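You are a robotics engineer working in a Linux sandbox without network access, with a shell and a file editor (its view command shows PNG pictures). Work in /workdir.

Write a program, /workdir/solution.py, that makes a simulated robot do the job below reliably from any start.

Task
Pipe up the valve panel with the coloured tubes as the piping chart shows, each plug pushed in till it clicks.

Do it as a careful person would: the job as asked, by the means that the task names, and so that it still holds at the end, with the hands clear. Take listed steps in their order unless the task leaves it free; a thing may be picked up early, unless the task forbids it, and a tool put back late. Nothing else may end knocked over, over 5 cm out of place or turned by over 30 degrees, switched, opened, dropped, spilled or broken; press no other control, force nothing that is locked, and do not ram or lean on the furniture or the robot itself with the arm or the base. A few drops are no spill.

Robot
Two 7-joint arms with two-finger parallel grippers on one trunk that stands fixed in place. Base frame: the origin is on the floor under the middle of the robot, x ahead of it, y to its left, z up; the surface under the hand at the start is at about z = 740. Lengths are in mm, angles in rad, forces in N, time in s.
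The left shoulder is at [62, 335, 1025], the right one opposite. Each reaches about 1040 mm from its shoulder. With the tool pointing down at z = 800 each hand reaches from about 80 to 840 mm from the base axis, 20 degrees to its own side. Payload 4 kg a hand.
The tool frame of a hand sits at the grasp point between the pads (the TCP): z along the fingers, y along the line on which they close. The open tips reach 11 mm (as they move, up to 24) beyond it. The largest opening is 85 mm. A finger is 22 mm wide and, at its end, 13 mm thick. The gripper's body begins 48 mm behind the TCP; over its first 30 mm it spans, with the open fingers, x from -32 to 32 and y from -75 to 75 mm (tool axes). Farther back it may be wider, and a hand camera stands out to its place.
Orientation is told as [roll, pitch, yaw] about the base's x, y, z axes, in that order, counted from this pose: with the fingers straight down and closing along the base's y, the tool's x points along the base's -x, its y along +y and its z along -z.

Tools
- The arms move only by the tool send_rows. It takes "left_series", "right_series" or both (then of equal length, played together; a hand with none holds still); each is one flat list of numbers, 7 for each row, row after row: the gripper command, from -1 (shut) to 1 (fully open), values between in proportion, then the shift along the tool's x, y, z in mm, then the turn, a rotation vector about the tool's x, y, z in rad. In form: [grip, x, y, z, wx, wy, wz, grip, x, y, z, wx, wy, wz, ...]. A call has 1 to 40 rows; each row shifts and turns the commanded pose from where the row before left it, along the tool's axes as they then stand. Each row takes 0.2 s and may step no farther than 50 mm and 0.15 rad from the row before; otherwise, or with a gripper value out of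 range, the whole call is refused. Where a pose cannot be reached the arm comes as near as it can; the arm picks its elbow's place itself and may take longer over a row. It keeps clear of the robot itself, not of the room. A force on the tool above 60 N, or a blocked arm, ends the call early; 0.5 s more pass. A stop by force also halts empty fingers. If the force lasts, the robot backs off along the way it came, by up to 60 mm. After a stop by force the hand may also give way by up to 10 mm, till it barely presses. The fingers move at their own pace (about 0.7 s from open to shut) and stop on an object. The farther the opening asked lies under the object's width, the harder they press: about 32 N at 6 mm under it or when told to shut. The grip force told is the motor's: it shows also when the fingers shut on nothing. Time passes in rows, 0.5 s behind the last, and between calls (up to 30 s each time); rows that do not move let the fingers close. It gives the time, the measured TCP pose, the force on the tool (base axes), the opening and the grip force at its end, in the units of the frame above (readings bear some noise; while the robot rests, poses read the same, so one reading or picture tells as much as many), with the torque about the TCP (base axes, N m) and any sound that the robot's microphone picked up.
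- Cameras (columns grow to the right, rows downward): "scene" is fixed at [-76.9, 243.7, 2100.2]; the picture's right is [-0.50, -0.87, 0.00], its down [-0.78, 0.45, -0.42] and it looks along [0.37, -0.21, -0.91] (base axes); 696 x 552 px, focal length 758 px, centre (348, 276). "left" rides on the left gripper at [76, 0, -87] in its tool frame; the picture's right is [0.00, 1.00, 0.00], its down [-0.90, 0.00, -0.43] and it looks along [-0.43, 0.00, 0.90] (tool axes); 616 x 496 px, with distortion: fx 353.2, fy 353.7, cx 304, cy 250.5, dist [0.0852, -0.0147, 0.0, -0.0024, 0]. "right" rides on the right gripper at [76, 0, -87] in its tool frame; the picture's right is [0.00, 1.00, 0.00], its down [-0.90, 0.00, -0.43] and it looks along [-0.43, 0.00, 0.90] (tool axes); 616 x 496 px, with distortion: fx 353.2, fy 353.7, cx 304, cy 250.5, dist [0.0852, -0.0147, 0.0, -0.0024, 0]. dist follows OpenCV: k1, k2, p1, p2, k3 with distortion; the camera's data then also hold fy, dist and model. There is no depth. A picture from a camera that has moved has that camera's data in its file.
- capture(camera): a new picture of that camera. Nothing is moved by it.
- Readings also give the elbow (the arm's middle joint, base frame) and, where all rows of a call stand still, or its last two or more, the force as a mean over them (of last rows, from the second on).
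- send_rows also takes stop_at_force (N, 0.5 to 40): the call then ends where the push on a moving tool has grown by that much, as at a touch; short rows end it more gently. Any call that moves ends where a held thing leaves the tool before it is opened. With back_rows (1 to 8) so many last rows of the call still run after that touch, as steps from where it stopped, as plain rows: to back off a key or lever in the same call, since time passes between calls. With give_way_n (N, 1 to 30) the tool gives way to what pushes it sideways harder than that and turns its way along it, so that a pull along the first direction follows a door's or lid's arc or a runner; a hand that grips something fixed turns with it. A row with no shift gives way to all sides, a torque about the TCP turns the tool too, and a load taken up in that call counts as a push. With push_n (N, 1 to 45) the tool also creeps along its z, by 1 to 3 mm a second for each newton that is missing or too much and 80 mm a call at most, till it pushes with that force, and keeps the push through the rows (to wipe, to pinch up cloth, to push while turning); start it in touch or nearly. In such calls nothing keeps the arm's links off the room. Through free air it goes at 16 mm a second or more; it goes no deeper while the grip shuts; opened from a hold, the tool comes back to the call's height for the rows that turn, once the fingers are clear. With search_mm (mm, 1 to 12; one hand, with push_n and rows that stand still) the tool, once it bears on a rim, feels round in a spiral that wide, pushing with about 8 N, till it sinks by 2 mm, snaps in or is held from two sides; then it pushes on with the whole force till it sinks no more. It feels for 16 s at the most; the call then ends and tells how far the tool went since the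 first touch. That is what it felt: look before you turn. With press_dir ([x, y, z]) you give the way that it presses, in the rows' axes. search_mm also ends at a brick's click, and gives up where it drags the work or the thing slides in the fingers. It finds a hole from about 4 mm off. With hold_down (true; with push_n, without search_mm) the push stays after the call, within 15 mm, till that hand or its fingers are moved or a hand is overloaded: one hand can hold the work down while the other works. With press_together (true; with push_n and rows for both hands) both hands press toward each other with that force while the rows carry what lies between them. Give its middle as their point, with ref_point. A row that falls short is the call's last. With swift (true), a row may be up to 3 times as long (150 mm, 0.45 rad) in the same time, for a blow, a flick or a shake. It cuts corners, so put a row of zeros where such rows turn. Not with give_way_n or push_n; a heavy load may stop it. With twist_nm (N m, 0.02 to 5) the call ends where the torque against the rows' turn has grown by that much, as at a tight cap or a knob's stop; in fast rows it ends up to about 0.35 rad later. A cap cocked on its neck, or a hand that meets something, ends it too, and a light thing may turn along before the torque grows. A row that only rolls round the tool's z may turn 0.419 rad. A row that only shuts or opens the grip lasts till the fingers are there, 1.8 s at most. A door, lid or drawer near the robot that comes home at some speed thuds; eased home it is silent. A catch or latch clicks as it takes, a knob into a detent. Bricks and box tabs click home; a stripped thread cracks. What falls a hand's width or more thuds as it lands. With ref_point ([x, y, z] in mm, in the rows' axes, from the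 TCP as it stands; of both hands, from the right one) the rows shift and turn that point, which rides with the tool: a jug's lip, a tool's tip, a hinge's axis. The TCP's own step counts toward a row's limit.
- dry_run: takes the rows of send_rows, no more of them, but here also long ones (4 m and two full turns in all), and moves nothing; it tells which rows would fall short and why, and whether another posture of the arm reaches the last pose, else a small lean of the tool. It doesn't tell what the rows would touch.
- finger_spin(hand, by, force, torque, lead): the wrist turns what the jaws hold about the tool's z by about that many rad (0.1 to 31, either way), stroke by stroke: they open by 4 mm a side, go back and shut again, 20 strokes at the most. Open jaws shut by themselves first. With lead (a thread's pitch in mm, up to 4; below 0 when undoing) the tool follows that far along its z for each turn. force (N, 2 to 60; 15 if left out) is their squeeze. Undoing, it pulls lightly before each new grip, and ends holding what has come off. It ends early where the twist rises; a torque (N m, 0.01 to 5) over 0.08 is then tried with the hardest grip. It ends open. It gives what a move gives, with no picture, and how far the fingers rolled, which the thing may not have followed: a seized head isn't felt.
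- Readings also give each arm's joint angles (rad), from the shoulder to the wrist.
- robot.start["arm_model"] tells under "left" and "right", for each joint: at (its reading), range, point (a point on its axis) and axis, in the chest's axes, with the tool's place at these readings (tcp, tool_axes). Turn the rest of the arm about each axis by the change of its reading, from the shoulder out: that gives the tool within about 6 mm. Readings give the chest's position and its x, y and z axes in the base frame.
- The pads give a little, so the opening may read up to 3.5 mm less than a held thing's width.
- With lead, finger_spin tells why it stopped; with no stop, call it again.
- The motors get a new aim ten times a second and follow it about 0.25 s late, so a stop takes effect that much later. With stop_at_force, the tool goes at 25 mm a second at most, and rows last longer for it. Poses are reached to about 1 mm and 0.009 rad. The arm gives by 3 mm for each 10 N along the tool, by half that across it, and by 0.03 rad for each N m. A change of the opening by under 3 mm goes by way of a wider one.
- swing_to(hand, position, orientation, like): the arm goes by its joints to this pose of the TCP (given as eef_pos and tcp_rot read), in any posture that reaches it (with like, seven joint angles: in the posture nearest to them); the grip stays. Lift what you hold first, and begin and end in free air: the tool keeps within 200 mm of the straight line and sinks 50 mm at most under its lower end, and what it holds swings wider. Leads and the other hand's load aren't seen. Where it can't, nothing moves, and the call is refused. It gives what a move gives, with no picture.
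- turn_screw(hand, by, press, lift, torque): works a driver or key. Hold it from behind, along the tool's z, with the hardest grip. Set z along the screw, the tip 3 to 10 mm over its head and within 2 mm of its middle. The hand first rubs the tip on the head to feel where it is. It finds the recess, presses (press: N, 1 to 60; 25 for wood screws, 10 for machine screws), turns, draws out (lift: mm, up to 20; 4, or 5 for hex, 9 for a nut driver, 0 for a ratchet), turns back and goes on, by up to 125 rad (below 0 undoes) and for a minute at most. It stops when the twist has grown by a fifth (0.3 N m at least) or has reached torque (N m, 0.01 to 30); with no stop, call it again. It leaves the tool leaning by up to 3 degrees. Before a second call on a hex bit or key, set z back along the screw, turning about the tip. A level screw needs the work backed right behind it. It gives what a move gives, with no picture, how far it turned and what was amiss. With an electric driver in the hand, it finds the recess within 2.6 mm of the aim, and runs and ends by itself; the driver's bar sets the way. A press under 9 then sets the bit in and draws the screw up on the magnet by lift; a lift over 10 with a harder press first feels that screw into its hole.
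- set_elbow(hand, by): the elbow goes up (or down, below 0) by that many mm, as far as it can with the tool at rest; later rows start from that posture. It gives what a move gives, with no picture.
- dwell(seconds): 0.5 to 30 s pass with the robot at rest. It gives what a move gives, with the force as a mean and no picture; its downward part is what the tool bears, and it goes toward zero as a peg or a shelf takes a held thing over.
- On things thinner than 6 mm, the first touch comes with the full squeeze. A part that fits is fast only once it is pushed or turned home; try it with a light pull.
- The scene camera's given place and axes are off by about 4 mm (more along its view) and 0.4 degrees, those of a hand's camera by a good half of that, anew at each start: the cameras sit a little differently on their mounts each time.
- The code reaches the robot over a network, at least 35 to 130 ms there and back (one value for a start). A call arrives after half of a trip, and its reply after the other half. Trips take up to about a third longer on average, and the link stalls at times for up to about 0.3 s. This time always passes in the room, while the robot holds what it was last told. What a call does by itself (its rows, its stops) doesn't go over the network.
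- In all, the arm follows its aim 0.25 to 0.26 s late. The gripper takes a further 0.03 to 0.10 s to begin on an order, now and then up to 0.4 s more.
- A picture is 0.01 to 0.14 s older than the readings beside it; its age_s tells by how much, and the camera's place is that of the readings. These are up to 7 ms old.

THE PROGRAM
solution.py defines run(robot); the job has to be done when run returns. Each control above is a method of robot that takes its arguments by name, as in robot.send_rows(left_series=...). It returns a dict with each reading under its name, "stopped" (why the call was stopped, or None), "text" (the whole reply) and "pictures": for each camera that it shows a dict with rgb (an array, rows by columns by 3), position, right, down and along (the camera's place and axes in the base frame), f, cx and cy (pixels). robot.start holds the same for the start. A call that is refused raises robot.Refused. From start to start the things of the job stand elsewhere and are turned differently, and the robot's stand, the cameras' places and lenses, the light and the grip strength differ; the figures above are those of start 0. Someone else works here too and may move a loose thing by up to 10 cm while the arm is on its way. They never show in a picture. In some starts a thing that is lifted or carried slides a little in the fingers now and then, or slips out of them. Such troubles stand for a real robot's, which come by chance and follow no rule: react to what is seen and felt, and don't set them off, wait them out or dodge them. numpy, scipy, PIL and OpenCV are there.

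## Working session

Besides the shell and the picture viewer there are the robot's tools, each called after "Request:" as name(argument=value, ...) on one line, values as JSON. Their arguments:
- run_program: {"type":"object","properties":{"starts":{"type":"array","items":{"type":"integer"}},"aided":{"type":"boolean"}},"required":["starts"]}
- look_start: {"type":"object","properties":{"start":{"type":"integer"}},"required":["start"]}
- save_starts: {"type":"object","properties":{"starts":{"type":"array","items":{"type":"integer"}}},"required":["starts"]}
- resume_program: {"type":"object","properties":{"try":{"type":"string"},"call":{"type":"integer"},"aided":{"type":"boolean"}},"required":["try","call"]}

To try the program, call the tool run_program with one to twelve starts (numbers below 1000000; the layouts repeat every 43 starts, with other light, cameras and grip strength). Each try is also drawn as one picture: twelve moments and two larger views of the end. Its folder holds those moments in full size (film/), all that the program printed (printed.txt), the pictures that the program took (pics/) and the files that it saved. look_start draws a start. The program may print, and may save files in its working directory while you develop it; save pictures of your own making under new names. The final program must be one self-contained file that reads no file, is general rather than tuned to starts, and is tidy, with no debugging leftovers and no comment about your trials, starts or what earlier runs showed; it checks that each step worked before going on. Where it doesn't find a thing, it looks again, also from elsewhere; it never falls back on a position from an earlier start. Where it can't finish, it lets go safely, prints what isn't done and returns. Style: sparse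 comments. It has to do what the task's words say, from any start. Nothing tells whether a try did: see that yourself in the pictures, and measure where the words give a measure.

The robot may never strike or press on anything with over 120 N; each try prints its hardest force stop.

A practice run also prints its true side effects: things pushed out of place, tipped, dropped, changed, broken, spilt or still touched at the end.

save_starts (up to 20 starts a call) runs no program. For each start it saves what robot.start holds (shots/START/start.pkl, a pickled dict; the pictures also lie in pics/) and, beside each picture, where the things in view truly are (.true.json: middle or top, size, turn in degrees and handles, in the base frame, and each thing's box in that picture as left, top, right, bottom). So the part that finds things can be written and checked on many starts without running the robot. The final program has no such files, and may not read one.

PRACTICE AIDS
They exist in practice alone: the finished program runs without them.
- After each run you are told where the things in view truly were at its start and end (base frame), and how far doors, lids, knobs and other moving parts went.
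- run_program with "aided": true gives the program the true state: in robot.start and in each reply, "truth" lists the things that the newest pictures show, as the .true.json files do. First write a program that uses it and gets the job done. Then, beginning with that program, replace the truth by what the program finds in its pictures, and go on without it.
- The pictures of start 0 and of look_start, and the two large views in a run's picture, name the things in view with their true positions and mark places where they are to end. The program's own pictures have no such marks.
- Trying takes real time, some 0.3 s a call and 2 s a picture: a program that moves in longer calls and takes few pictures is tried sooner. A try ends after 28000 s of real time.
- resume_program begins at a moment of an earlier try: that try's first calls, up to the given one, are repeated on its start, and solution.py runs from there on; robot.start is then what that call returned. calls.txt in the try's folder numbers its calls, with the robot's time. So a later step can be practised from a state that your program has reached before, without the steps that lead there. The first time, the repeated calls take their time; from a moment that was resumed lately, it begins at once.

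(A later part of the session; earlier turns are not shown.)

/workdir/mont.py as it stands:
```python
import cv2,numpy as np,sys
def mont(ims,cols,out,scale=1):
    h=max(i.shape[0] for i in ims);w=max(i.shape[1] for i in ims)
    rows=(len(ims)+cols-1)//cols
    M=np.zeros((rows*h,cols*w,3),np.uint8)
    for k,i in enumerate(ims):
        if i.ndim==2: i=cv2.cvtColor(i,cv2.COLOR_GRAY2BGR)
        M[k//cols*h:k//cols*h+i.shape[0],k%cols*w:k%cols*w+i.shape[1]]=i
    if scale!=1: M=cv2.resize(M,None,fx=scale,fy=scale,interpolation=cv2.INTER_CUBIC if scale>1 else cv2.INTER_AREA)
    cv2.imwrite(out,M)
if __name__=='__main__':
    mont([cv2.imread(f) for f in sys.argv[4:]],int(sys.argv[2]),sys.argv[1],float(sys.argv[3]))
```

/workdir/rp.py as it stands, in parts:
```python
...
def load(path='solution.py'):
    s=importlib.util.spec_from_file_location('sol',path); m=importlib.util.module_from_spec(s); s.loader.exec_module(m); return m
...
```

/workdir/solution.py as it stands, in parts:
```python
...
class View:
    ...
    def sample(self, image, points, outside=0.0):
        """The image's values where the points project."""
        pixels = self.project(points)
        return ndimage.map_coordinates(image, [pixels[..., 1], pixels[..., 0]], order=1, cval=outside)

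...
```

View /workdir/v/a.png

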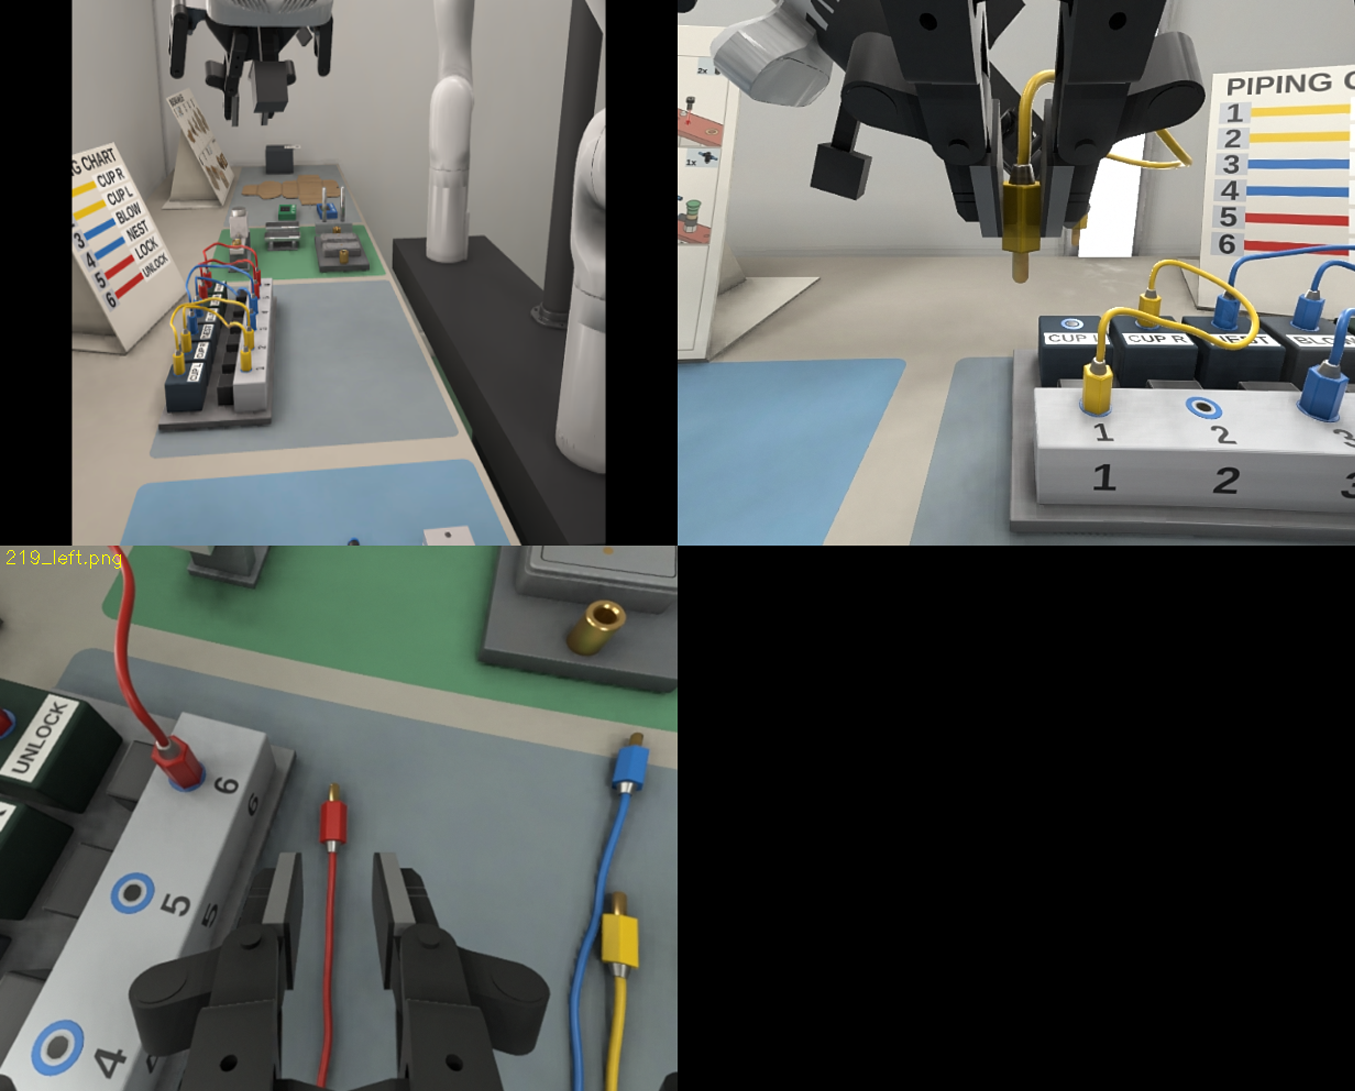

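```bash
cd /workdir && md5sum solution.py && python3 -c "
import random
while True:
    s=random.sample(range(1000,1000000),12)
    if len({x%43 for x in s})==12: break
print(s,[x%43 for x in s])"
```

```text
782ee0eff11913e7f1f640f004a86047  solution.py
[960686, 636923, 636599, 608217, 587173, 847075, 472699, 780908, 883980, 731875, 163405, 970760] [23, 7, 27, 25, 8, 18, 0, 28, 29, 15, 5, 35]
```

Request:
run_program(starts=[960686,636923,636599,608217,587173,847075,472699,780908,883980,731875,163405,970760])

```text
start 960686: the program ran to its end; ended at 990 s after 828 calls; force stops 0; side effects: none; picture: runs/057_start960686/film.png
truly, at the start (base frame, mm): yellow tube middle [397.0, -167.0, 743.0]; yellow plug middle [386.0, -24.0, 746.0], turned -103.0 degrees; yellow plug middle [408.0, -310.0, 746.0], turned -116.0 degrees; yellow tube middle [442.0, 31.0, 743.0]; yellow plug middle [443.0, 174.0, 746.0], turned -108.0 degrees; yellow plug middle [442.0, -113.0, 746.0], turned -121.0 degrees; blue tube middle [448.0, -97.0, 743.0]; blue plug middle [461.0, 46.0, 746.0], turned -134.0 degrees; blue plug middle [435.0, -239.0, 746.0], turned -72.0 degrees; blue tube middle [500.0, -105.0, 743.0]; blue plug middle [499.0, 38.0, 746.0], turned -129.0 degrees; blue plug middle [502.0, -249.0, 746.0], turned -66.0 degrees; red tube middle [536.0, -9.0, 743.0]; red plug middle [543.0, 134.0, 746.0], turned -105.0 degrees; red plug middle [528.0, -152.0, 746.0], turned -125.0 degrees; red tube middle [576.0, 4.0, 743.0]
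truly, at the end (base frame, mm): yellow tube middle [702.0, -9.0, 835.0]; yellow plug middle [636.0, -4.0, 793.0], turned 76.0 degrees; yellow plug middle [729.0, 52.0, 793.0], turned 99.0 degrees; yellow tube middle [680.0, -9.0, 820.0]; yellow plug middle [728.0, -4.0, 793.0], turned -82.0 degrees; yellow plug middle [637.0, 52.0, 793.0], turned -101.0 degrees; blue tube middle [700.0, -121.0, 837.0]; blue plug middle [636.0, -116.0, 793.0], turned 70.0 degrees; blue plug middle [728.0, -60.0, 793.0], turned 97.0 degrees; blue tube middle [680.0, -123.0, 824.0]; blue plug middle [636.0, -60.0, 793.0], turned 71.0 degrees; blue plug middle [728.0, -116.0, 793.0], turned 99.0 degrees; red tube middle [691.0, -265.0, 826.0]; red plug middle [728.0, -228.0, 793.0], turned -73.0 degrees; red plug middle [635.0, -228.0, 793.0], turned -110.0 degrees; red tube middle [686.0, -212.0, 833.0]
all six tubes have clicked in at both ends

start 636923: the program ran to its end; ended at 928 s after 807 calls; force stops 0; side effects: none; picture: runs/057_start636923/film.png
truly, at the start (base frame, mm): yellow tube middle [300.0, 15.0, 743.0]; yellow plug middle [297.0, 158.0, 746.0], turned -107.0 degrees; yellow plug middle [303.0, -129.0, 746.0], turned -119.0 degrees; yellow tube middle [390.0, 195.0, 744.0]; yellow plug middle [426.0, 334.0, 746.0], turned -15.0 degrees; yellow plug middle [350.0, 57.0, 747.0], turned -108.0 degrees; blue tube middle [339.0, -4.0, 743.0]; blue plug middle [313.0, 136.0, 746.0], turned -157.0 degrees; blue plug middle [338.0, -147.0, 746.0], turned -6.0 degrees; blue tube middle [364.0, 76.0, 743.0]; blue plug middle [372.0, 220.0, 746.0], turned 170.0 degrees; blue plug middle [354.0, -67.0, 746.0], turned 55.0 degrees; red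 tube middle [440.0, -14.0, 743.0]; red plug middle [451.0, 129.0, 746.0], turned -106.0 degrees; red plug middle [428.0, -157.0, 746.0], turned -126.0 degrees; red tube middle [494.0, 136.0, 743.0]
truly, at the end (base frame, mm): yellow tube middle [584.0, 92.0, 818.0]; yellow plug middle [631.0, 95.0, 793.0], turned -81.0 degrees; yellow plug middle [539.0, 152.0, 793.0], turned -91.0 degrees; yellow tube middle [605.0, 92.0, 835.0]; yellow plug middle [632.0, 151.0, 793.0], turned -80.0 degrees; yellow plug middle [538.0, 96.0, 793.0], turned -93.0 degrees; blue tube middle [606.0, -19.0, 832.0]; blue plug middle [537.0, -15.0, 793.0], turned 74.0 degrees; blue plug middle [630.0, 39.0, 793.0], turned 158.0 degrees; blue tube middle [581.0, -22.0, 823.0]; blue plug middle [538.0, 40.0, 793.0], turned 83.0 degrees; blue plug middle [629.0, -17.0, 793.0], turned 96.0 degrees; red tube middle [590.0, -166.0, 827.0]; red plug middle [628.0, -129.0, 793.0], turned -81.0 degrees; red plug middle [536.0, -128.0, 793.0], turned -113.0 degrees; red tube middle [590.0, -111.0, 832.0]
all six tubes have clicked in at both ends

start 636599: the program ran to its end; ended at 933 s after 817 calls; force stops 0; side effects: none; picture: runs/057_start636599/film.png
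truly, at the start (base frame, mm): yellow tube middle [328.0, -67.0, 743.0]; yellow plug middle [307.0, 74.0, 746.0], turned -88.0 degrees; yellow plug middle [347.0, -210.0, 746.0], turned -125.0 degrees; yellow tube middle [336.0, 72.0, 744.0]; yellow plug middle [357.0, 214.0, 746.0], turned 163.0 degrees; yellow plug middle [302.0, -67.0, 747.0], turned -108.0 degrees; blue tube middle [384.0, -66.0, 743.0]; blue plug middle [364.0, 76.0, 746.0], turned -121.0 degrees; blue plug middle [405.0, -208.0, 746.0], turned -59.0 degrees; blue tube middle [404.0, 105.0, 743.0]; blue plug middle [392.0, 248.0, 746.0], turned -124.0 degrees; blue plug middle [417.0, -38.0, 746.0], turned -62.0 degrees; red tube middle [446.0, -7.0, 743.0]; red plug middle [443.0, 137.0, 746.0], turned -101.0 degrees; red plug middle [449.0, -150.0, 746.0], turned -120.0 degrees; red tube middle [481.0, -16.0, 743.0]
truly, at the end (base frame, mm): yellow tube middle [620.0, 144.0, 837.0]; yellow plug middle [642.0, 205.0, 793.0], turned -77.0 degrees; yellow plug middle [553.0, 143.0, 793.0], turned -88.0 degrees; yellow tube middle [599.0, 142.0, 818.0]; yellow plug middle [645.0, 149.0, 793.0], turned -77.0 degrees; yellow plug middle [550.0, 199.0, 793.0], turned -86.0 degrees; blue tube middle [626.0, 31.0, 838.0]; blue plug middle [560.0, 31.0, 793.0], turned 85.0 degrees; blue plug middle [649.0, 93.0, 793.0], turned 102.0 degrees; blue tube middle [606.0, 29.0, 821.0]; blue plug middle [652.0, 37.0, 793.0], turned -77.0 degrees; blue plug middle [557.0, 87.0, 793.0], turned -91.0 degrees; red tube middle [624.0, -115.0, 826.0]; red plug middle [659.0, -75.0, 793.0], turned -75.0 degrees; red plug middle [567.0, -80.0, 793.0], turned -105.0 degrees; red tube middle [621.0, -59.0,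 832.0]
blue tube, attempt 1: the left hand has no plug
all six tubes have clicked in at both ends

start 608217: the program ran to its end; ended at 923 s after 749 calls; force stops 0; side effects: none; picture: runs/057_start608217/film.png
truly, at the start (base frame, mm): yellow tube middle [309.0, -60.0, 743.0]; yellow plug middle [302.0, 84.0, 746.0], turned -105.0 degrees; yellow plug middle [315.0, -203.0, 746.0], turned -118.0 degrees; yellow tube middle [456.0, 162.0, 743.0]; yellow plug middle [456.0, 306.0, 746.0], turned -108.0 degrees; yellow plug middle [456.0, 19.0, 746.0], turned -121.0 degrees; blue tube middle [389.0, -116.0, 743.0]; blue plug middle [366.0, 25.0, 746.0], turned -120.0 degrees; blue plug middle [411.0, -258.0, 746.0], turned -58.0 degrees; blue tube middle [425.0, 77.0, 743.0]; blue plug middle [438.0, 220.0, 746.0], turned -135.0 degrees; blue plug middle [412.0, -66.0, 746.0], turned -72.0 degrees; red tube middle [443.0, -42.0, 743.0]; red plug middle [449.0, 101.0, 746.0], turned -104.0 degrees; red plug middle [437.0, -186.0, 746.0], turned -124.0 degrees; red tube middle [469.0, 54.0, 743.0]
truly, at the end (base frame, mm): yellow tube middle [621.0, 80.0, 831.0]; yellow plug middle [649.0, 139.0, 793.0], turned -81.0 degrees; yellow plug middle [554.0, 87.0, 793.0], turned -96.0 degrees; yellow tube middle [600.0, 80.0, 821.0]; yellow plug middle [646.0, 83.0, 793.0], turned -82.0 degrees; yellow plug middle [556.0, 143.0, 793.0], turned -93.0 degrees; blue tube middle [595.0, -32.0, 822.0]; blue plug middle [552.0, 31.0, 793.0], turned 79.0 degrees; blue plug middle [642.0, -29.0, 793.0], turned 98.0 degrees; blue tube middle [615.0, -32.0, 836.0]; blue plug middle [549.0, -25.0, 793.0], turned 77.0 degrees; blue plug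 middle [644.0, 27.0, 793.0], turned 98.0 degrees; red tube middle [598.0, -177.0, 830.0]; red plug middle [545.0, -137.0, 793.0], turned 68.0 degrees; red plug middle [637.0, -140.0, 793.0], turned 98.0 degrees; red tube middle [600.0, -121.0, 832.0]
all six tubes have clicked in at both ends

start 587173: the program ran to its end; ended at 942 s after 782 calls; force stops 0; side effects: none; picture: runs/057_start587173/film.png
truly, at the start (base frame, mm): yellow tube middle [256.0, -10.0, 743.0]; yellow plug middle [241.0, 132.0, 746.0], turned -94.0 degrees; yellow plug middle [271.0, -153.0, 746.0], turned -148.0 degrees; yellow tube middle [325.0, 158.0, 743.0]; yellow plug middle [358.0, 298.0, 746.0], turned -104.0 degrees; yellow plug middle [292.0, 19.0, 746.0], turned -150.0 degrees; blue tube middle [340.0, -7.0, 743.0]; blue plug middle [337.0, 136.0, 746.0], turned -57.0 degrees; blue plug middle [353.0, -149.0, 746.0], turned -83.0 degrees; blue tube middle [346.0, 57.0, 745.0]; blue plug middle [385.0, 194.0, 746.0], turned 34.0 degrees; blue plug middle [279.0, -68.0, 746.0], turned -149.0 degrees; red tube middle [398.0, -76.0, 743.0]; red plug middle [407.0, 68.0, 746.0], turned 44.0 degrees; red plug middle [392.0, -219.0, 746.0], turned 135.0 degrees; red tube middle [414.0, 80.0, 743.0]
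truly, at the end (base frame, mm): yellow tube middle [558.0, 94.0, 835.0]; yellow plug middle [580.0, 155.0, 793.0], turned -77.0 degrees; yellow plug middle [491.0, 94.0, 793.0], turned -87.0 degrees; yellow tube middle [538.0, 92.0, 820.0]; yellow plug middle [583.0, 99.0, 793.0], turned -77.0 degrees; yellow plug middle [488.0, 150.0, 793.0], turned -87.0 degrees; blue tube middle [541.0, -20.0, 819.0]; blue plug middle [494.0, 39.0, 793.0], turned 88.0 degrees; blue plug middle [589.0, -13.0, 793.0], turned 90.0 degrees; blue tube middle [563.0, -19.0, 834.0]; blue plug middle [586.0, 43.0, 793.0], turned -76.0 degrees; blue plug middle [497.0, -17.0, 793.0], turned -95.0 degrees; red tube middle [557.0, -165.0, 832.0]; red plug middle [503.0, -129.0, 793.0], turned 73.0 degrees; red plug middle [595.0, -124.0, 793.0], turned 98.0 degrees; red tube middle [556.0, -109.0, 831.0]
blue tube, attempt 1: the left hand has no plug
all six tubes have clicked in at both ends

start 847075: the program ran to its end; ended at 905 s after 741 calls; force stops 0; side effects: none; picture: runs/057_start847075/film.png
truly, at the start (base frame, mm): yellow tube middle [237.0, -95.0, 743.0]; yellow plug middle [237.0, 48.0, 746.0], turned -108.0 degrees; yellow plug middle [236.0, -239.0, 746.0], turned -121.0 degrees; yellow tube middle [304.0, 31.0, 743.0]; yellow plug middle [301.0, 174.0, 746.0], turned -107.0 degrees; yellow plug middle [307.0, -112.0, 746.0], turned -120.0 degrees; blue tube middle [327.0, -37.0, 743.0]; blue plug middle [328.0, 107.0, 746.0], turned -130.0 degrees; blue plug middle [325.0, -180.0, 746.0], turned -68.0 degrees; blue tube middle [364.0, 79.0, 743.0]; blue plug middle [384.0, 221.0, 746.0], turned -137.0 degrees; blue plug middle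 [344.0, -63.0, 746.0], turned -75.0 degrees; red tube middle [393.0, -47.0, 743.0]; red plug middle [404.0, 96.0, 746.0], turned -107.0 degrees; red plug middle [381.0, -190.0, 746.0], turned -126.0 degrees; red tube middle [422.0, 83.0, 743.0]
truly, at the end (base frame, mm): yellow tube middle [572.0, 51.0, 836.0]; yellow plug middle [598.0, 111.0, 793.0], turned -80.0 degrees; yellow plug middle [505.0, 56.0, 793.0], turned -93.0 degrees; yellow tube middle [551.0, 52.0, 818.0]; yellow plug middle [598.0, 55.0, 793.0], turned -81.0 degrees; yellow plug middle [506.0, 112.0, 793.0], turned -92.0 degrees; blue tube middle [570.0, -61.0, 838.0]; blue plug middle [505.0, -56.0, 793.0], turned 77.0 degrees; blue plug middle [597.0, -1.0, 793.0], turned 98.0 degrees; blue tube middle [550.0, -62.0, 820.0]; blue plug middle [597.0, -57.0, 793.0], turned -80.0 degrees; blue plug middle [505.0, 0.0, 793.0], turned -98.0 degrees; red tube middle [558.0, -151.0, 828.0]; red plug middle [597.0, -113.0, 793.0], turned -89.0 degrees; red plug middle [505.0, -112.0, 793.0], turned -109.0 degrees; red tube middle [559.0, -206.0, 826.0]
all six tubes have clicked in at both ends

start 472699: the program ran to its end; ended at 962 s after 809 calls; force stops 0; side effects: none; picture: runs/057_start472699/film.png
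truly, at the start (base frame, mm): yellow tube middle [308.0, -5.0, 743.0]; yellow plug middle [305.0, 138.0, 746.0], turned -107.0 degrees; yellow plug middle [310.0, -149.0, 746.0], turned -120.0 degrees; yellow tube middle [376.0, 175.0, 743.0]; yellow plug middle [415.0, 313.0, 746.0], turned -68.0 degrees; yellow plug middle [337.0, 36.0, 746.0], turned -116.0 degrees; blue tube middle [370.0, 40.0, 743.0]; blue plug middle [365.0, 184.0, 747.0], turned -87.0 degrees; blue plug middle [373.0, -103.0, 746.0], turned -10.0 degrees; blue tube middle [411.0, 74.0, 743.0]; blue plug middle [407.0, 217.0, 746.0], turned -130.0 degrees; blue plug middle [415.0, -70.0, 746.0], turned -67.0 degrees; red tube middle [456.0, -26.0, 743.0]; red plug middle [442.0, 117.0, 746.0], turned 20.0 degrees; red plug middle [471.0, -168.0, 746.0], turned -178.0 degrees; red tube middle [467.0, 122.0, 743.0]
truly, at the end (base frame, mm): yellow tube middle [616.0, 124.0, 833.0]; yellow plug middle [640.0, 184.0, 793.0], turned -79.0 degrees; yellow plug middle [549.0, 126.0, 793.0], turned -91.0 degrees; yellow tube middle [595.0, 122.0, 820.0]; yellow plug middle [642.0, 128.0, 793.0], turned -78.0 degrees; yellow plug middle [548.0, 182.0, 793.0], turned -89.0 degrees; blue tube middle [618.0, 11.0, 836.0]; blue plug middle [643.0, 72.0, 793.0], turned 102.0 degrees; blue tube middle [598.0, 9.0, 822.0]; blue plug middle [551.0, 70.0, 793.0], turned 86.0 degrees; blue plug middle [644.0, 16.0, 793.0], turned 100.0 degrees; red tube middle [609.0, -79.0, 831.0]; red plug middle [553.0, -42.0, 793.0], turned 77.0 degrees; red plug middle [646.0, -40.0, 793.0], turned 102.0 degrees; red tube middle [611.0, -135.0, 827.0]; red plug middle [647.0, -96.0, 793.0], turned -77.0 degrees
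all six tubes have clicked in at both ends

start 780908: the program ran to its end; ended at 882 s after 751 calls; force stops 0; side effects: none; picture: runs/057_start780908/film.png
truly, at the start (base frame, mm): yellow tube middle [302.0, -148.0, 743.0]; yellow plug middle [292.0, -4.0, 746.0], turned -104.0 degrees; yellow plug middle [312.0, -291.0, 746.0], turned -117.0 degrees; yellow tube middle [330.0, 7.0, 743.0]; yellow plug middle [325.0, 150.0, 746.0], turned -106.0 degrees; yellow plug middle [335.0, -137.0, 746.0], turned -119.0 degrees; blue tube middle [377.0, -166.0, 743.0]; blue plug middle [361.0, -23.0, 746.0], turned -123.0 degrees; blue plug middle [392.0, -309.0, 746.0], turned -61.0 degrees; blue tube middle [429.0, 54.0, 743.0]; blue plug middle [447.0, 197.0, 746.0], turned 110.0 degrees; blue plug middle [411.0, -88.0, 746.0], turned 62.0 degrees; red tube middle [431.0, -160.0, 745.0]; red plug middle [402.0, -21.0, 747.0], turned -67.0 degrees; red plug middle [431.0, -303.0, 746.0], turned 3.0 degrees; red tube middle [453.0, -91.0, 743.0]
truly, at the end (base frame, mm): yellow tube middle [615.0, -31.0, 836.0]; yellow plug middle [550.0, -24.0, 793.0], turned 77.0 degrees; yellow plug middle [644.0, 29.0, 793.0], turned 97.0 degrees; yellow tube middle [594.0, -30.0, 819.0]; yellow plug middle [642.0, -27.0, 793.0], turned -82.0 degrees; yellow plug middle [552.0, 32.0, 793.0], turned -99.0 degrees; blue tube middle [610.0, -143.0, 837.0]; blue plug middle [546.0, -135.0, 793.0], turned 67.0 degrees; blue plug middle [640.0, -83.0, 793.0], turned 97.0 degrees; blue tube middle [590.0, -143.0, 822.0]; blue plug middle [638.0, -139.0, 793.0], turned -81.0 degrees; blue plug middle [548.0, -80.0, 793.0], turned -110.0 degrees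; red tube middle [590.0, -288.0, 837.0]; red plug middle [542.0, -247.0, 793.0], turned 68.0 degrees; red plug middle [634.0, -250.0, 793.0], turned 69.0 degrees; red tube middle [596.0, -232.0, 832.0]
all six tubes have clicked in at both ends

start 883980: the program ran to its end; ended at 1125 s after 968 calls; force stops 0; side effects: none; picture: runs/057_start883980/film.png
truly, at the start (base frame, mm): yellow tube middle [313.0, 7.0, 743.0]; yellow plug middle [308.0, 150.0, 746.0], turned -105.0 degrees; yellow plug middle [317.0, -136.0, 746.0], turned -142.0 degrees; yellow tube middle [327.0, 221.0, 744.0]; yellow plug middle [331.0, 365.0, 746.0], turned 135.0 degrees; yellow plug middle [316.0, 78.0, 747.0], turned -98.0 degrees; blue tube middle [331.0, 77.0, 743.0]; blue plug middle [313.0, 219.0, 746.0], turned -79.0 degrees; blue plug middle [347.0, -66.0, 746.0], turned -27.0 degrees; blue tube middle [412.0, 77.0, 743.0]; blue plug middle [411.0, 221.0, 746.0], turned -129.0 degrees; blue plug middle [412.0, -66.0, 746.0], turned -67.0 degrees; red tube middle [494.0, -48.0, 743.0]; red plug middle [453.0, 90.0, 747.0], turned -64.0 degrees; red plug middle [533.0, -186.0, 746.0], turned -109.0 degrees; red tube middle [464.0, 136.0, 743.0]
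truly, at the end (base frame, mm): yellow tube middle [586.0, 215.0, 822.0]; yellow plug middle [538.0, 276.0, 793.0], turned 89.0 degrees; yellow plug middle [631.0, 221.0, 793.0], turned 99.0 degrees; yellow tube middle [595.0, 212.0, 832.0]; yellow plug middle [630.0, 277.0, 793.0], turned 10.0 degrees; yellow plug middle [538.0, 220.0, 793.0], turned 91.0 degrees; blue tube middle [604.0, 104.0, 837.0]; blue plug middle [539.0, 108.0, 793.0], turned 88.0 degrees; blue plug middle [631.0, 165.0, 793.0], turned 100.0 degrees; blue tube middle [584.0, 103.0, 820.0]; blue plug middle [631.0, 109.0, 793.0], turned -80.0 degrees; blue plug middle [539.0, 164.0, 793.0], turned -89.0 degrees; red tube middle [594.0, 14.0, 831.0]; red plug middle [539.0, 52.0, 793.0], turned 83.0 degrees; red plug middle [631.0, 53.0, 793.0], turned 101.0 degrees; red tube middle [596.0, -41.0, 825.0]
yellow tube, attempt 1: a move did not get there
yellow tube, attempt 2: a move did not get there
all six tubes have clicked in at both ends

start 731875: the program ran to its end; ended at 5875 s after 4934 calls; force stops 4, the hardest at 80 N; side effects: tube yellow b on the floor; air panel was pushed out of place; tube blue is still touched; picture: runs/057_start731875/film.png
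truly, at the start (base frame, mm): yellow tube middle [274.0, 11.0, 743.0]; yellow plug middle [259.0, 154.0, 746.0], turned -102.0 degrees; yellow plug middle [288.0, -132.0, 746.0], turned -115.0 degrees; yellow tube middle [292.0, 132.0, 743.0]; yellow plug middle [294.0, 275.0, 746.0], turned -109.0 degrees; yellow plug middle [289.0, -12.0, 746.0], turned -122.0 degrees; blue tube middle [319.0, -66.0, 743.0]; blue plug middle [327.0, 78.0, 746.0], turned -132.0 degrees; blue plug middle [311.0, -209.0, 746.0], turned -70.0 degrees; blue tube middle [355.0, 78.0, 743.0]; blue plug middle [346.0, 221.0, 746.0], turned -126.0 degrees; blue plug middle [364.0, -65.0, 746.0], turned -63.0 degrees; red tube middle [378.0, -28.0, 743.0]; red plug middle [388.0, 115.0, 746.0], turned -106.0 degrees; red plug middle [367.0, -171.0, 746.0], turned -126.0 degrees; red tube middle [452.0, 120.0, 744.0]
truly, at the end (base frame, mm): yellow tube middle [288.0, 99.0, 744.0]; yellow plug middle [242.0, 231.0, 748.0], turned 120.0 degrees; yellow plug middle [357.0, -25.0, 746.0], turned 29.0 degrees; blue tube middle [453.0, -46.0, 786.0]; blue plug middle [409.0, -101.0, 749.0], turned 47.0 degrees; blue plug middle [419.0, 39.0, 764.0], turned 113.0 degrees; red tube middle [474.0, -63.0, 812.0]; red plug middle [510.0, -9.0, 793.0], turned -46.0 degrees; red plug middle [432.0, -58.0, 793.0], turned -71.0 degrees; red tube middle [210.0, 200.0, 707.0]; red plug middle [219.0, 249.0, 747.0], turned -151.0 degrees; red plug middle [210.0, 186.0, 600.0], turned 78.0 degrees; gripper head middle [555.0, -355.0, 793.0], turned -90.0 degrees; small black plate middle [455.0, -445.0, 760.0], turned -90.0 degrees; parking stand middle [555.0, -355.0, 761.0], turned -90.0 degrees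; small black plate middle [455.0, -525.0, 760.0], turned -90.0 degrees
blue tube, attempt 4: no blue tube can be picked up
blue tube, attempt 5: no plug hangs still under the hand
blue tube, attempt 6: no plug hangs still under the hand
blue tube, attempt 7: no plug hangs still under the hand
blue tube, attempt 8: no plug hangs still under the hand
blue tube, attempt 9: no blue tube can be picked up
blue tube, attempt 10: no blue tube can be picked up
blue tube, attempt 11: no blue tube can be picked up
blue tube, attempt 12: no blue tube can be picked up
blue tube, attempt 1: no blue tube can be picked up
blue tube, attempt 2: no blue tube can be picked up
blue tube, attempt 3: no blue tube can be picked up
blue tube, attempt 4: a move did not get there
blue tube, attempt 5: no blue tube can be picked up
blue tube, attempt 6: no blue tube can be picked up
blue tube, attempt 7: no blue tube can be picked up
blue tube, attempt 8: no blue tube can be picked up
blue tube, attempt 9: no blue tube can be picked up
blue tube, attempt 10: no blue tube can be picked up
blue tube, attempt 11: no blue tube can be picked up
blue tube, attempt 12: no blue tube can be picked up
yellow tube, attempt 1: no plug hangs still under the hand
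yellow tube, attempt 2: no plug hangs still under the hand
yellow tube, attempt 3: the left hand has no plug
yellow tube, attempt 4: the left hand has no plug
yellow tube, attempt 5: no yellow tube can be picked up
yellow tube, attempt 6: no yellow tube can be picked up
yellow tube, attempt 7: no yellow tube can be picked up
yellow tube, attempt 8: no yellow tube can be picked up
yellow tube, attempt 9: no yellow tube can be picked up
yellow tube, attempt 10: no yellow tube can be picked up
yellow tube, attempt 11: no yellow tube can be picked up
yellow tube, attempt 12: no yellow tube can be picked up
yellow tube, attempt 1: no yellow tube can be picked up
yellow tube, attempt 2: no yellow tube can be picked up
yellow tube, attempt 3: no yellow tube can be picked up
yellow tube, attempt 4: no yellow tube can be picked up
yellow tube, attempt 5: no yellow tube can be picked up
yellow tube, attempt 6: no yellow tube can be picked up
yellow tube, attempt 7: no yellow tube can be picked up
yellow tube, attempt 8: no yellow tube can be picked up
yellow tube, attempt 9: no yellow tube can be picked up
yellow tube, attempt 10: no yellow tube can be picked up
yellow tube, attempt 11: no yellow tube can be picked up
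yellow tube, attempt 12: no yellow tube can be picked up
not done: the tubes of ports 1, 2, 3, 4, 5

start 163405: the program ran to its end; ended at 976 s after 801 calls; force stops 0; side effects: none; picture: runs/057_start163405/film.png
truly, at the start (base frame, mm): yellow tube middle [301.0, 0.0, 743.0]; yellow plug middle [308.0, 143.0, 746.0], turned -110.0 degrees; yellow plug middle [295.0, -144.0, 746.0], turned -124.0 degrees; yellow tube middle [340.0, 33.0, 743.0]; yellow plug middle [347.0, 176.0, 746.0], turned -111.0 degrees; yellow plug middle [333.0, -110.0, 746.0], turned -124.0 degrees; blue tube middle [351.0, -92.0, 743.0]; blue plug middle [364.0, 51.0, 746.0], turned -134.0 degrees; blue plug middle [338.0, -235.0, 746.0], turned -72.0 degrees; blue tube middle [417.0, -31.0, 743.0]; blue plug middle [442.0, 110.0, 746.0], turned -139.0 degrees; blue plug middle [392.0, -173.0, 746.0], turned -77.0 degrees; red tube middle [409.0, -151.0, 743.0]; red plug middle [436.0, -11.0, 746.0], turned -113.0 degrees; red plug middle [381.0, -292.0, 746.0], turned -133.0 degrees; red tube middle [477.0, -2.0, 743.0]
truly, at the end (base frame, mm): yellow tube middle [613.0, 49.0, 833.0]; yellow plug middle [636.0, 112.0, 793.0], turned -79.0 degrees; yellow plug middle [547.0, 52.0, 793.0], turned -93.0 degrees; yellow tube middle [591.0, 49.0, 819.0]; yellow plug middle [639.0, 56.0, 793.0], turned -78.0 degrees; yellow plug middle [544.0, 108.0, 793.0], turned -90.0 degrees; blue tube middle [617.0, -62.0, 835.0]; blue plug middle [552.0, -60.0, 793.0], turned 78.0 degrees; blue plug middle [642.0, 0.0, 793.0], turned 102.0 degrees; blue tube middle [597.0, -64.0, 823.0]; blue plug middle [550.0, -4.0, 793.0], turned 82.0 degrees; blue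 plug middle [644.0, -56.0, 793.0], turned 102.0 degrees; red tube middle [609.0, -209.0, 834.0]; red plug middle [557.0, -172.0, 793.0], turned 72.0 degrees; red plug middle [650.0, -167.0, 793.0], turned 77.0 degrees; red tube middle [611.0, -151.0, 825.0]
all six tubes have clicked in at both ends

start 970760: the program ran to its end; ended at 1011 s after 861 calls; force stops 0; side effects: none; picture: runs/057_start970760/film.png
truly, at the start (base frame, mm): yellow tube middle [342.0, 25.0, 743.0]; yellow plug middle [342.0, 168.0, 746.0], turned -107.0 degrees; yellow plug middle [343.0, -119.0, 746.0], turned -120.0 degrees; yellow tube middle [382.0, 193.0, 743.0]; yellow plug middle [374.0, 336.0, 746.0], turned -105.0 degrees; yellow plug middle [390.0, 50.0, 746.0], turned -118.0 degrees; blue tube middle [514.0, -97.0, 743.0]; blue plug middle [506.0, 46.0, 746.0], turned -117.0 degrees; blue plug middle [521.0, -241.0, 746.0], turned -67.0 degrees; blue tube middle [440.0, 98.0, 743.0]; blue plug middle [430.0, 241.0, 746.0], turned -125.0 degrees; blue plug middle [450.0, -45.0, 746.0], turned -63.0 degrees; red tube middle [482.0, 69.0, 743.0]; red plug middle [480.0, 213.0, 746.0], turned -101.0 degrees; red plug middle [484.0, -74.0, 746.0], turned -121.0 degrees; red tube middle [513.0, 92.0, 743.0]
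truly, at the end (base frame, mm): yellow tube middle [636.0, 114.0, 818.0]; yellow plug middle [683.0, 119.0, 793.0], turned -79.0 degrees; yellow plug middle [590.0, 174.0, 793.0], turned -90.0 degrees; yellow tube middle [657.0, 114.0, 836.0]; yellow plug middle [682.0, 175.0, 793.0], turned -79.0 degrees; yellow plug middle [590.0, 118.0, 793.0], turned -95.0 degrees; blue tube middle [658.0, 1.0, 834.0]; blue plug middle [592.0, 6.0, 793.0], turned 78.0 degrees; blue plug middle [683.0, 63.0, 793.0], turned 101.0 degrees; blue tube middle [638.0, 1.0, 820.0]; blue plug middle [684.0, 7.0, 793.0], turned -78.0 degrees; blue plug middle [591.0, 62.0, 793.0], turned -97.0 degrees; red tube middle [648.0, -144.0, 830.0]; red plug middle [685.0, -105.0, 793.0], turned -78.0 degrees; red plug middle [593.0, -106.0, 793.0], turned -111.0 degrees; red tube middle [648.0, -87.0, 827.0]
all six tubes have clicked in at both ends
```

View /workdir/runs/057_start731875/film.png

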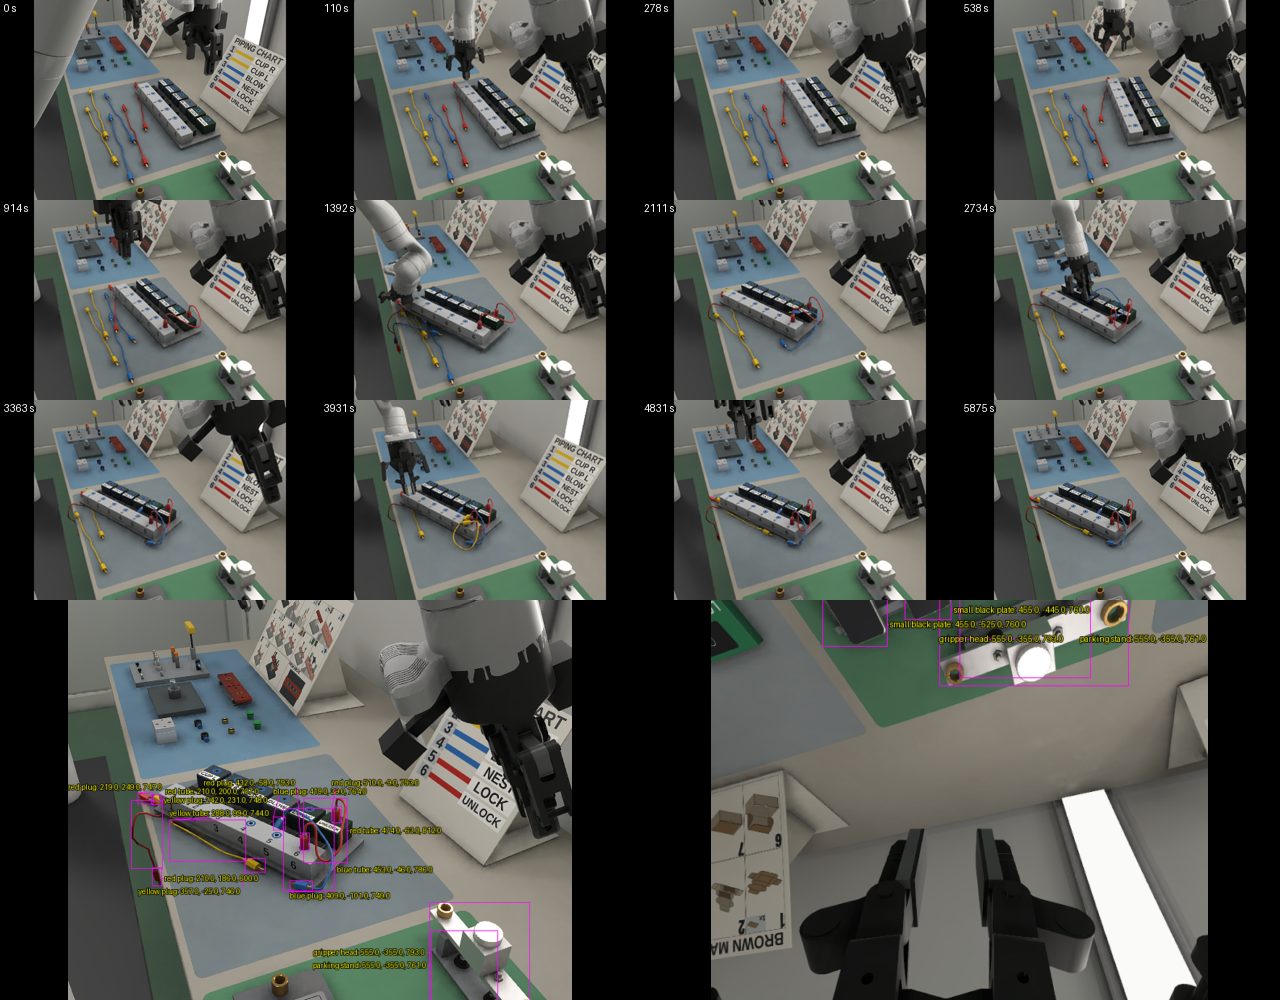

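```bash
cd /workdir; md5sum solution.py final_056.py; head -20 runs/057_start731875/printed.txt; timeout 40 python3 - <<'E'
import cv2,numpy as np,glob,json
from mont import mont
fs=[f for f in sorted(glob.glob('runs/057_start731875/pics/*_left.png'),key=lambda f:int(f.split('/')[-1].split('_')[0]))][:90]
hi=[f for f in fs if json.load(open(f[:-4]+'.json'))['position'][2]>1120]
ims=[]
for f in hi[:24]:
    im=cv2.imread(f); cv2.putText(im,f.split('/')[-1],(4,24),0,.9,(0,255,255),2); ims.append(im)
mont(ims,6,'v/a.png',0.52)
ims=[]
for s in (960686,636923,636599,608217,587173,847075,472699,780908,883980,163405,970760):
    im=cv2.resize(cv2.imread(sorted(glob.glob(f'runs/057_start{s}/film/*.png'))[-1]),(616,462)); cv2.putText(im,str(s),(4,24),0,.8,(0,255,255),2); ims.append(im)
mont(ims,4,'v/b.png',0.8)
E
```

```text
782ee0eff11913e7f1f640f004a86047  solution.py
782ee0eff11913e7f1f640f004a86047  final_056.py
red tube, attempt 1: the left hand has no plug
red tube, attempt 2: the fingers came down on something
red tube, attempt 3: the left hand has no plug
red tube, attempt 4: a move did not get there
red tube, attempt 5: no red tube can be picked up
red tube, attempt 6: the fingers came down on something
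red tube, attempt 7: the fingers came down on something
red tube, attempt 8: a move did not get there
red tube, attempt 9: a move did not get there
red tube, attempt 10: no red tube can be picked up
red tube, attempt 11: the fingers came down on something
red tube, attempt 12: the fingers came down on something
blue tube, attempt 1: no plug hangs still under the hand
blue tube, attempt 2: no plug hangs still under the hand
blue tube, attempt 3: no blue tube can be picked up
blue tube, attempt 4: no blue tube can be picked up
blue tube, attempt 5: no plug hangs still under the hand
blue tube, attempt 6: no plug hangs still under the hand
blue tube, attempt 7: no plug hangs still under the hand
blue tube, attempt 8: no plug hangs still under the hand
```

View /workdir/v/a.png

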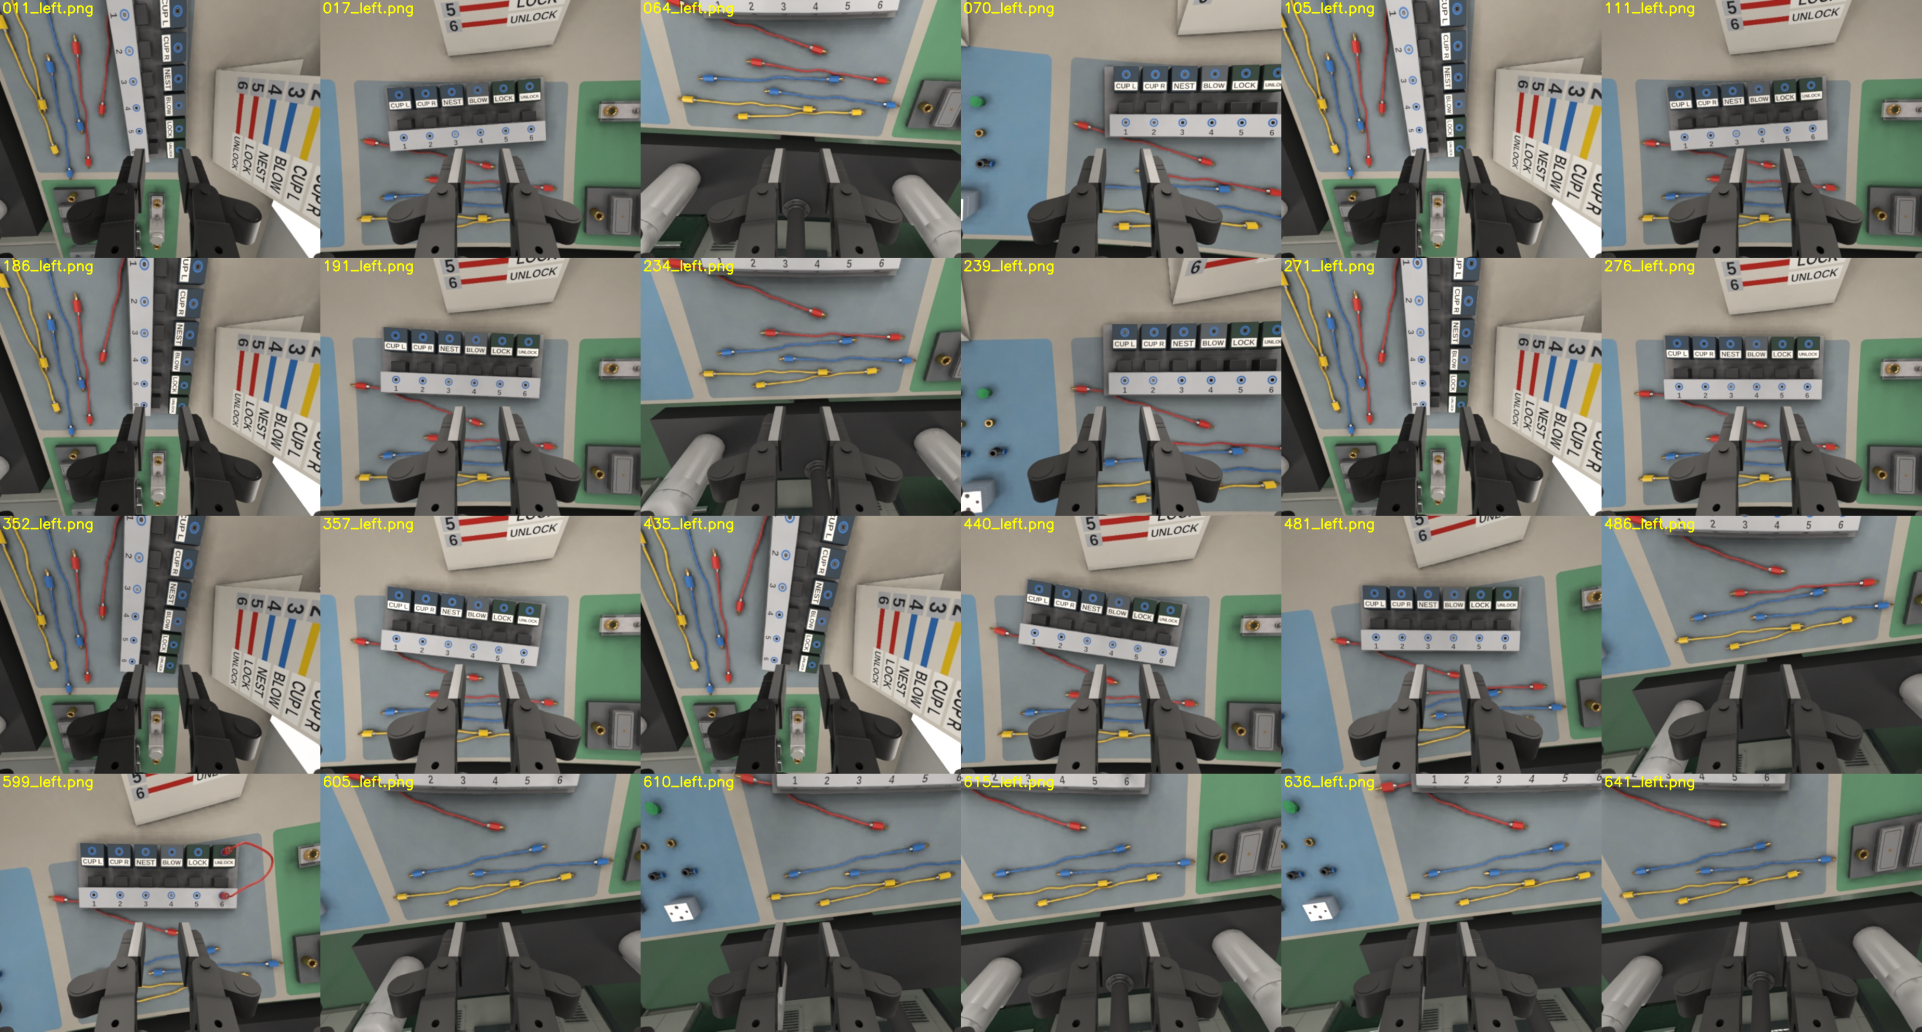

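View /workdir/v/b.png

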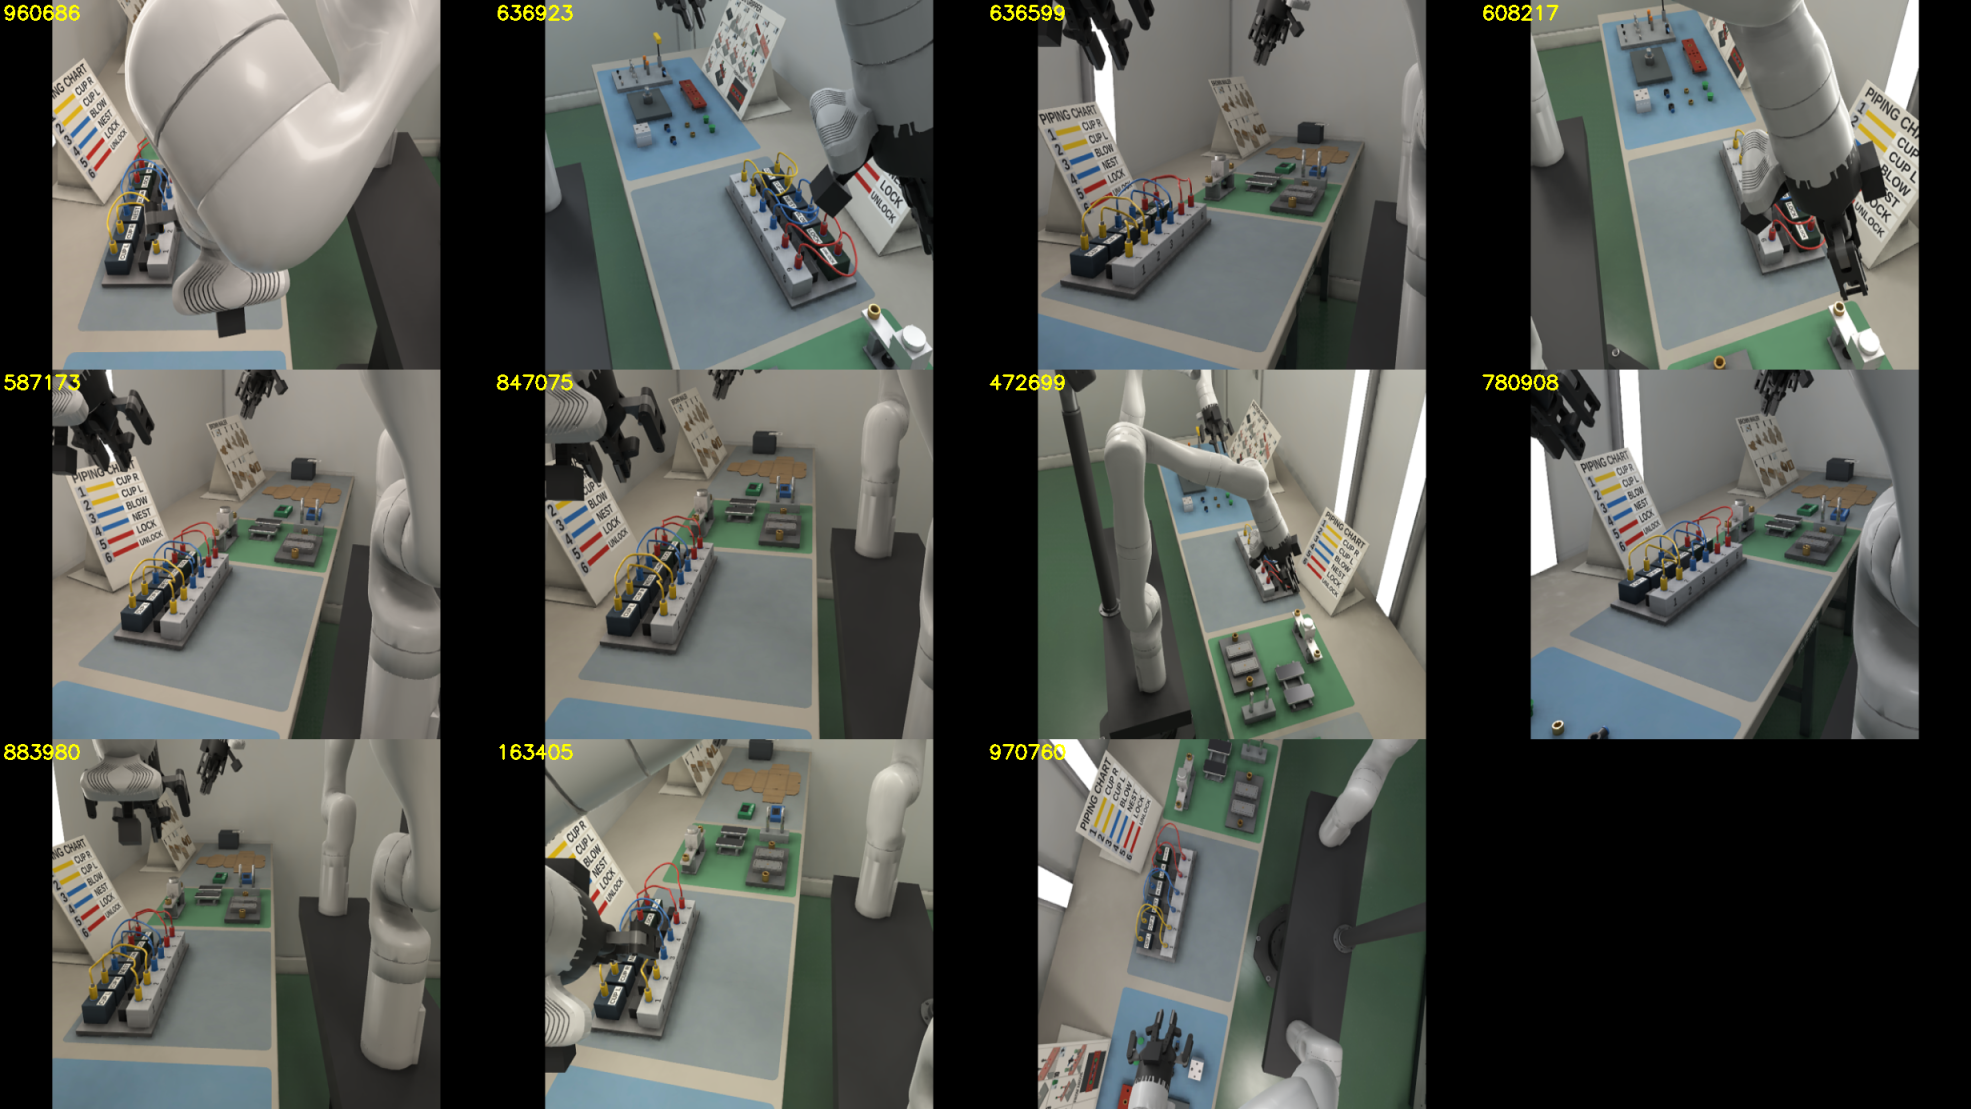

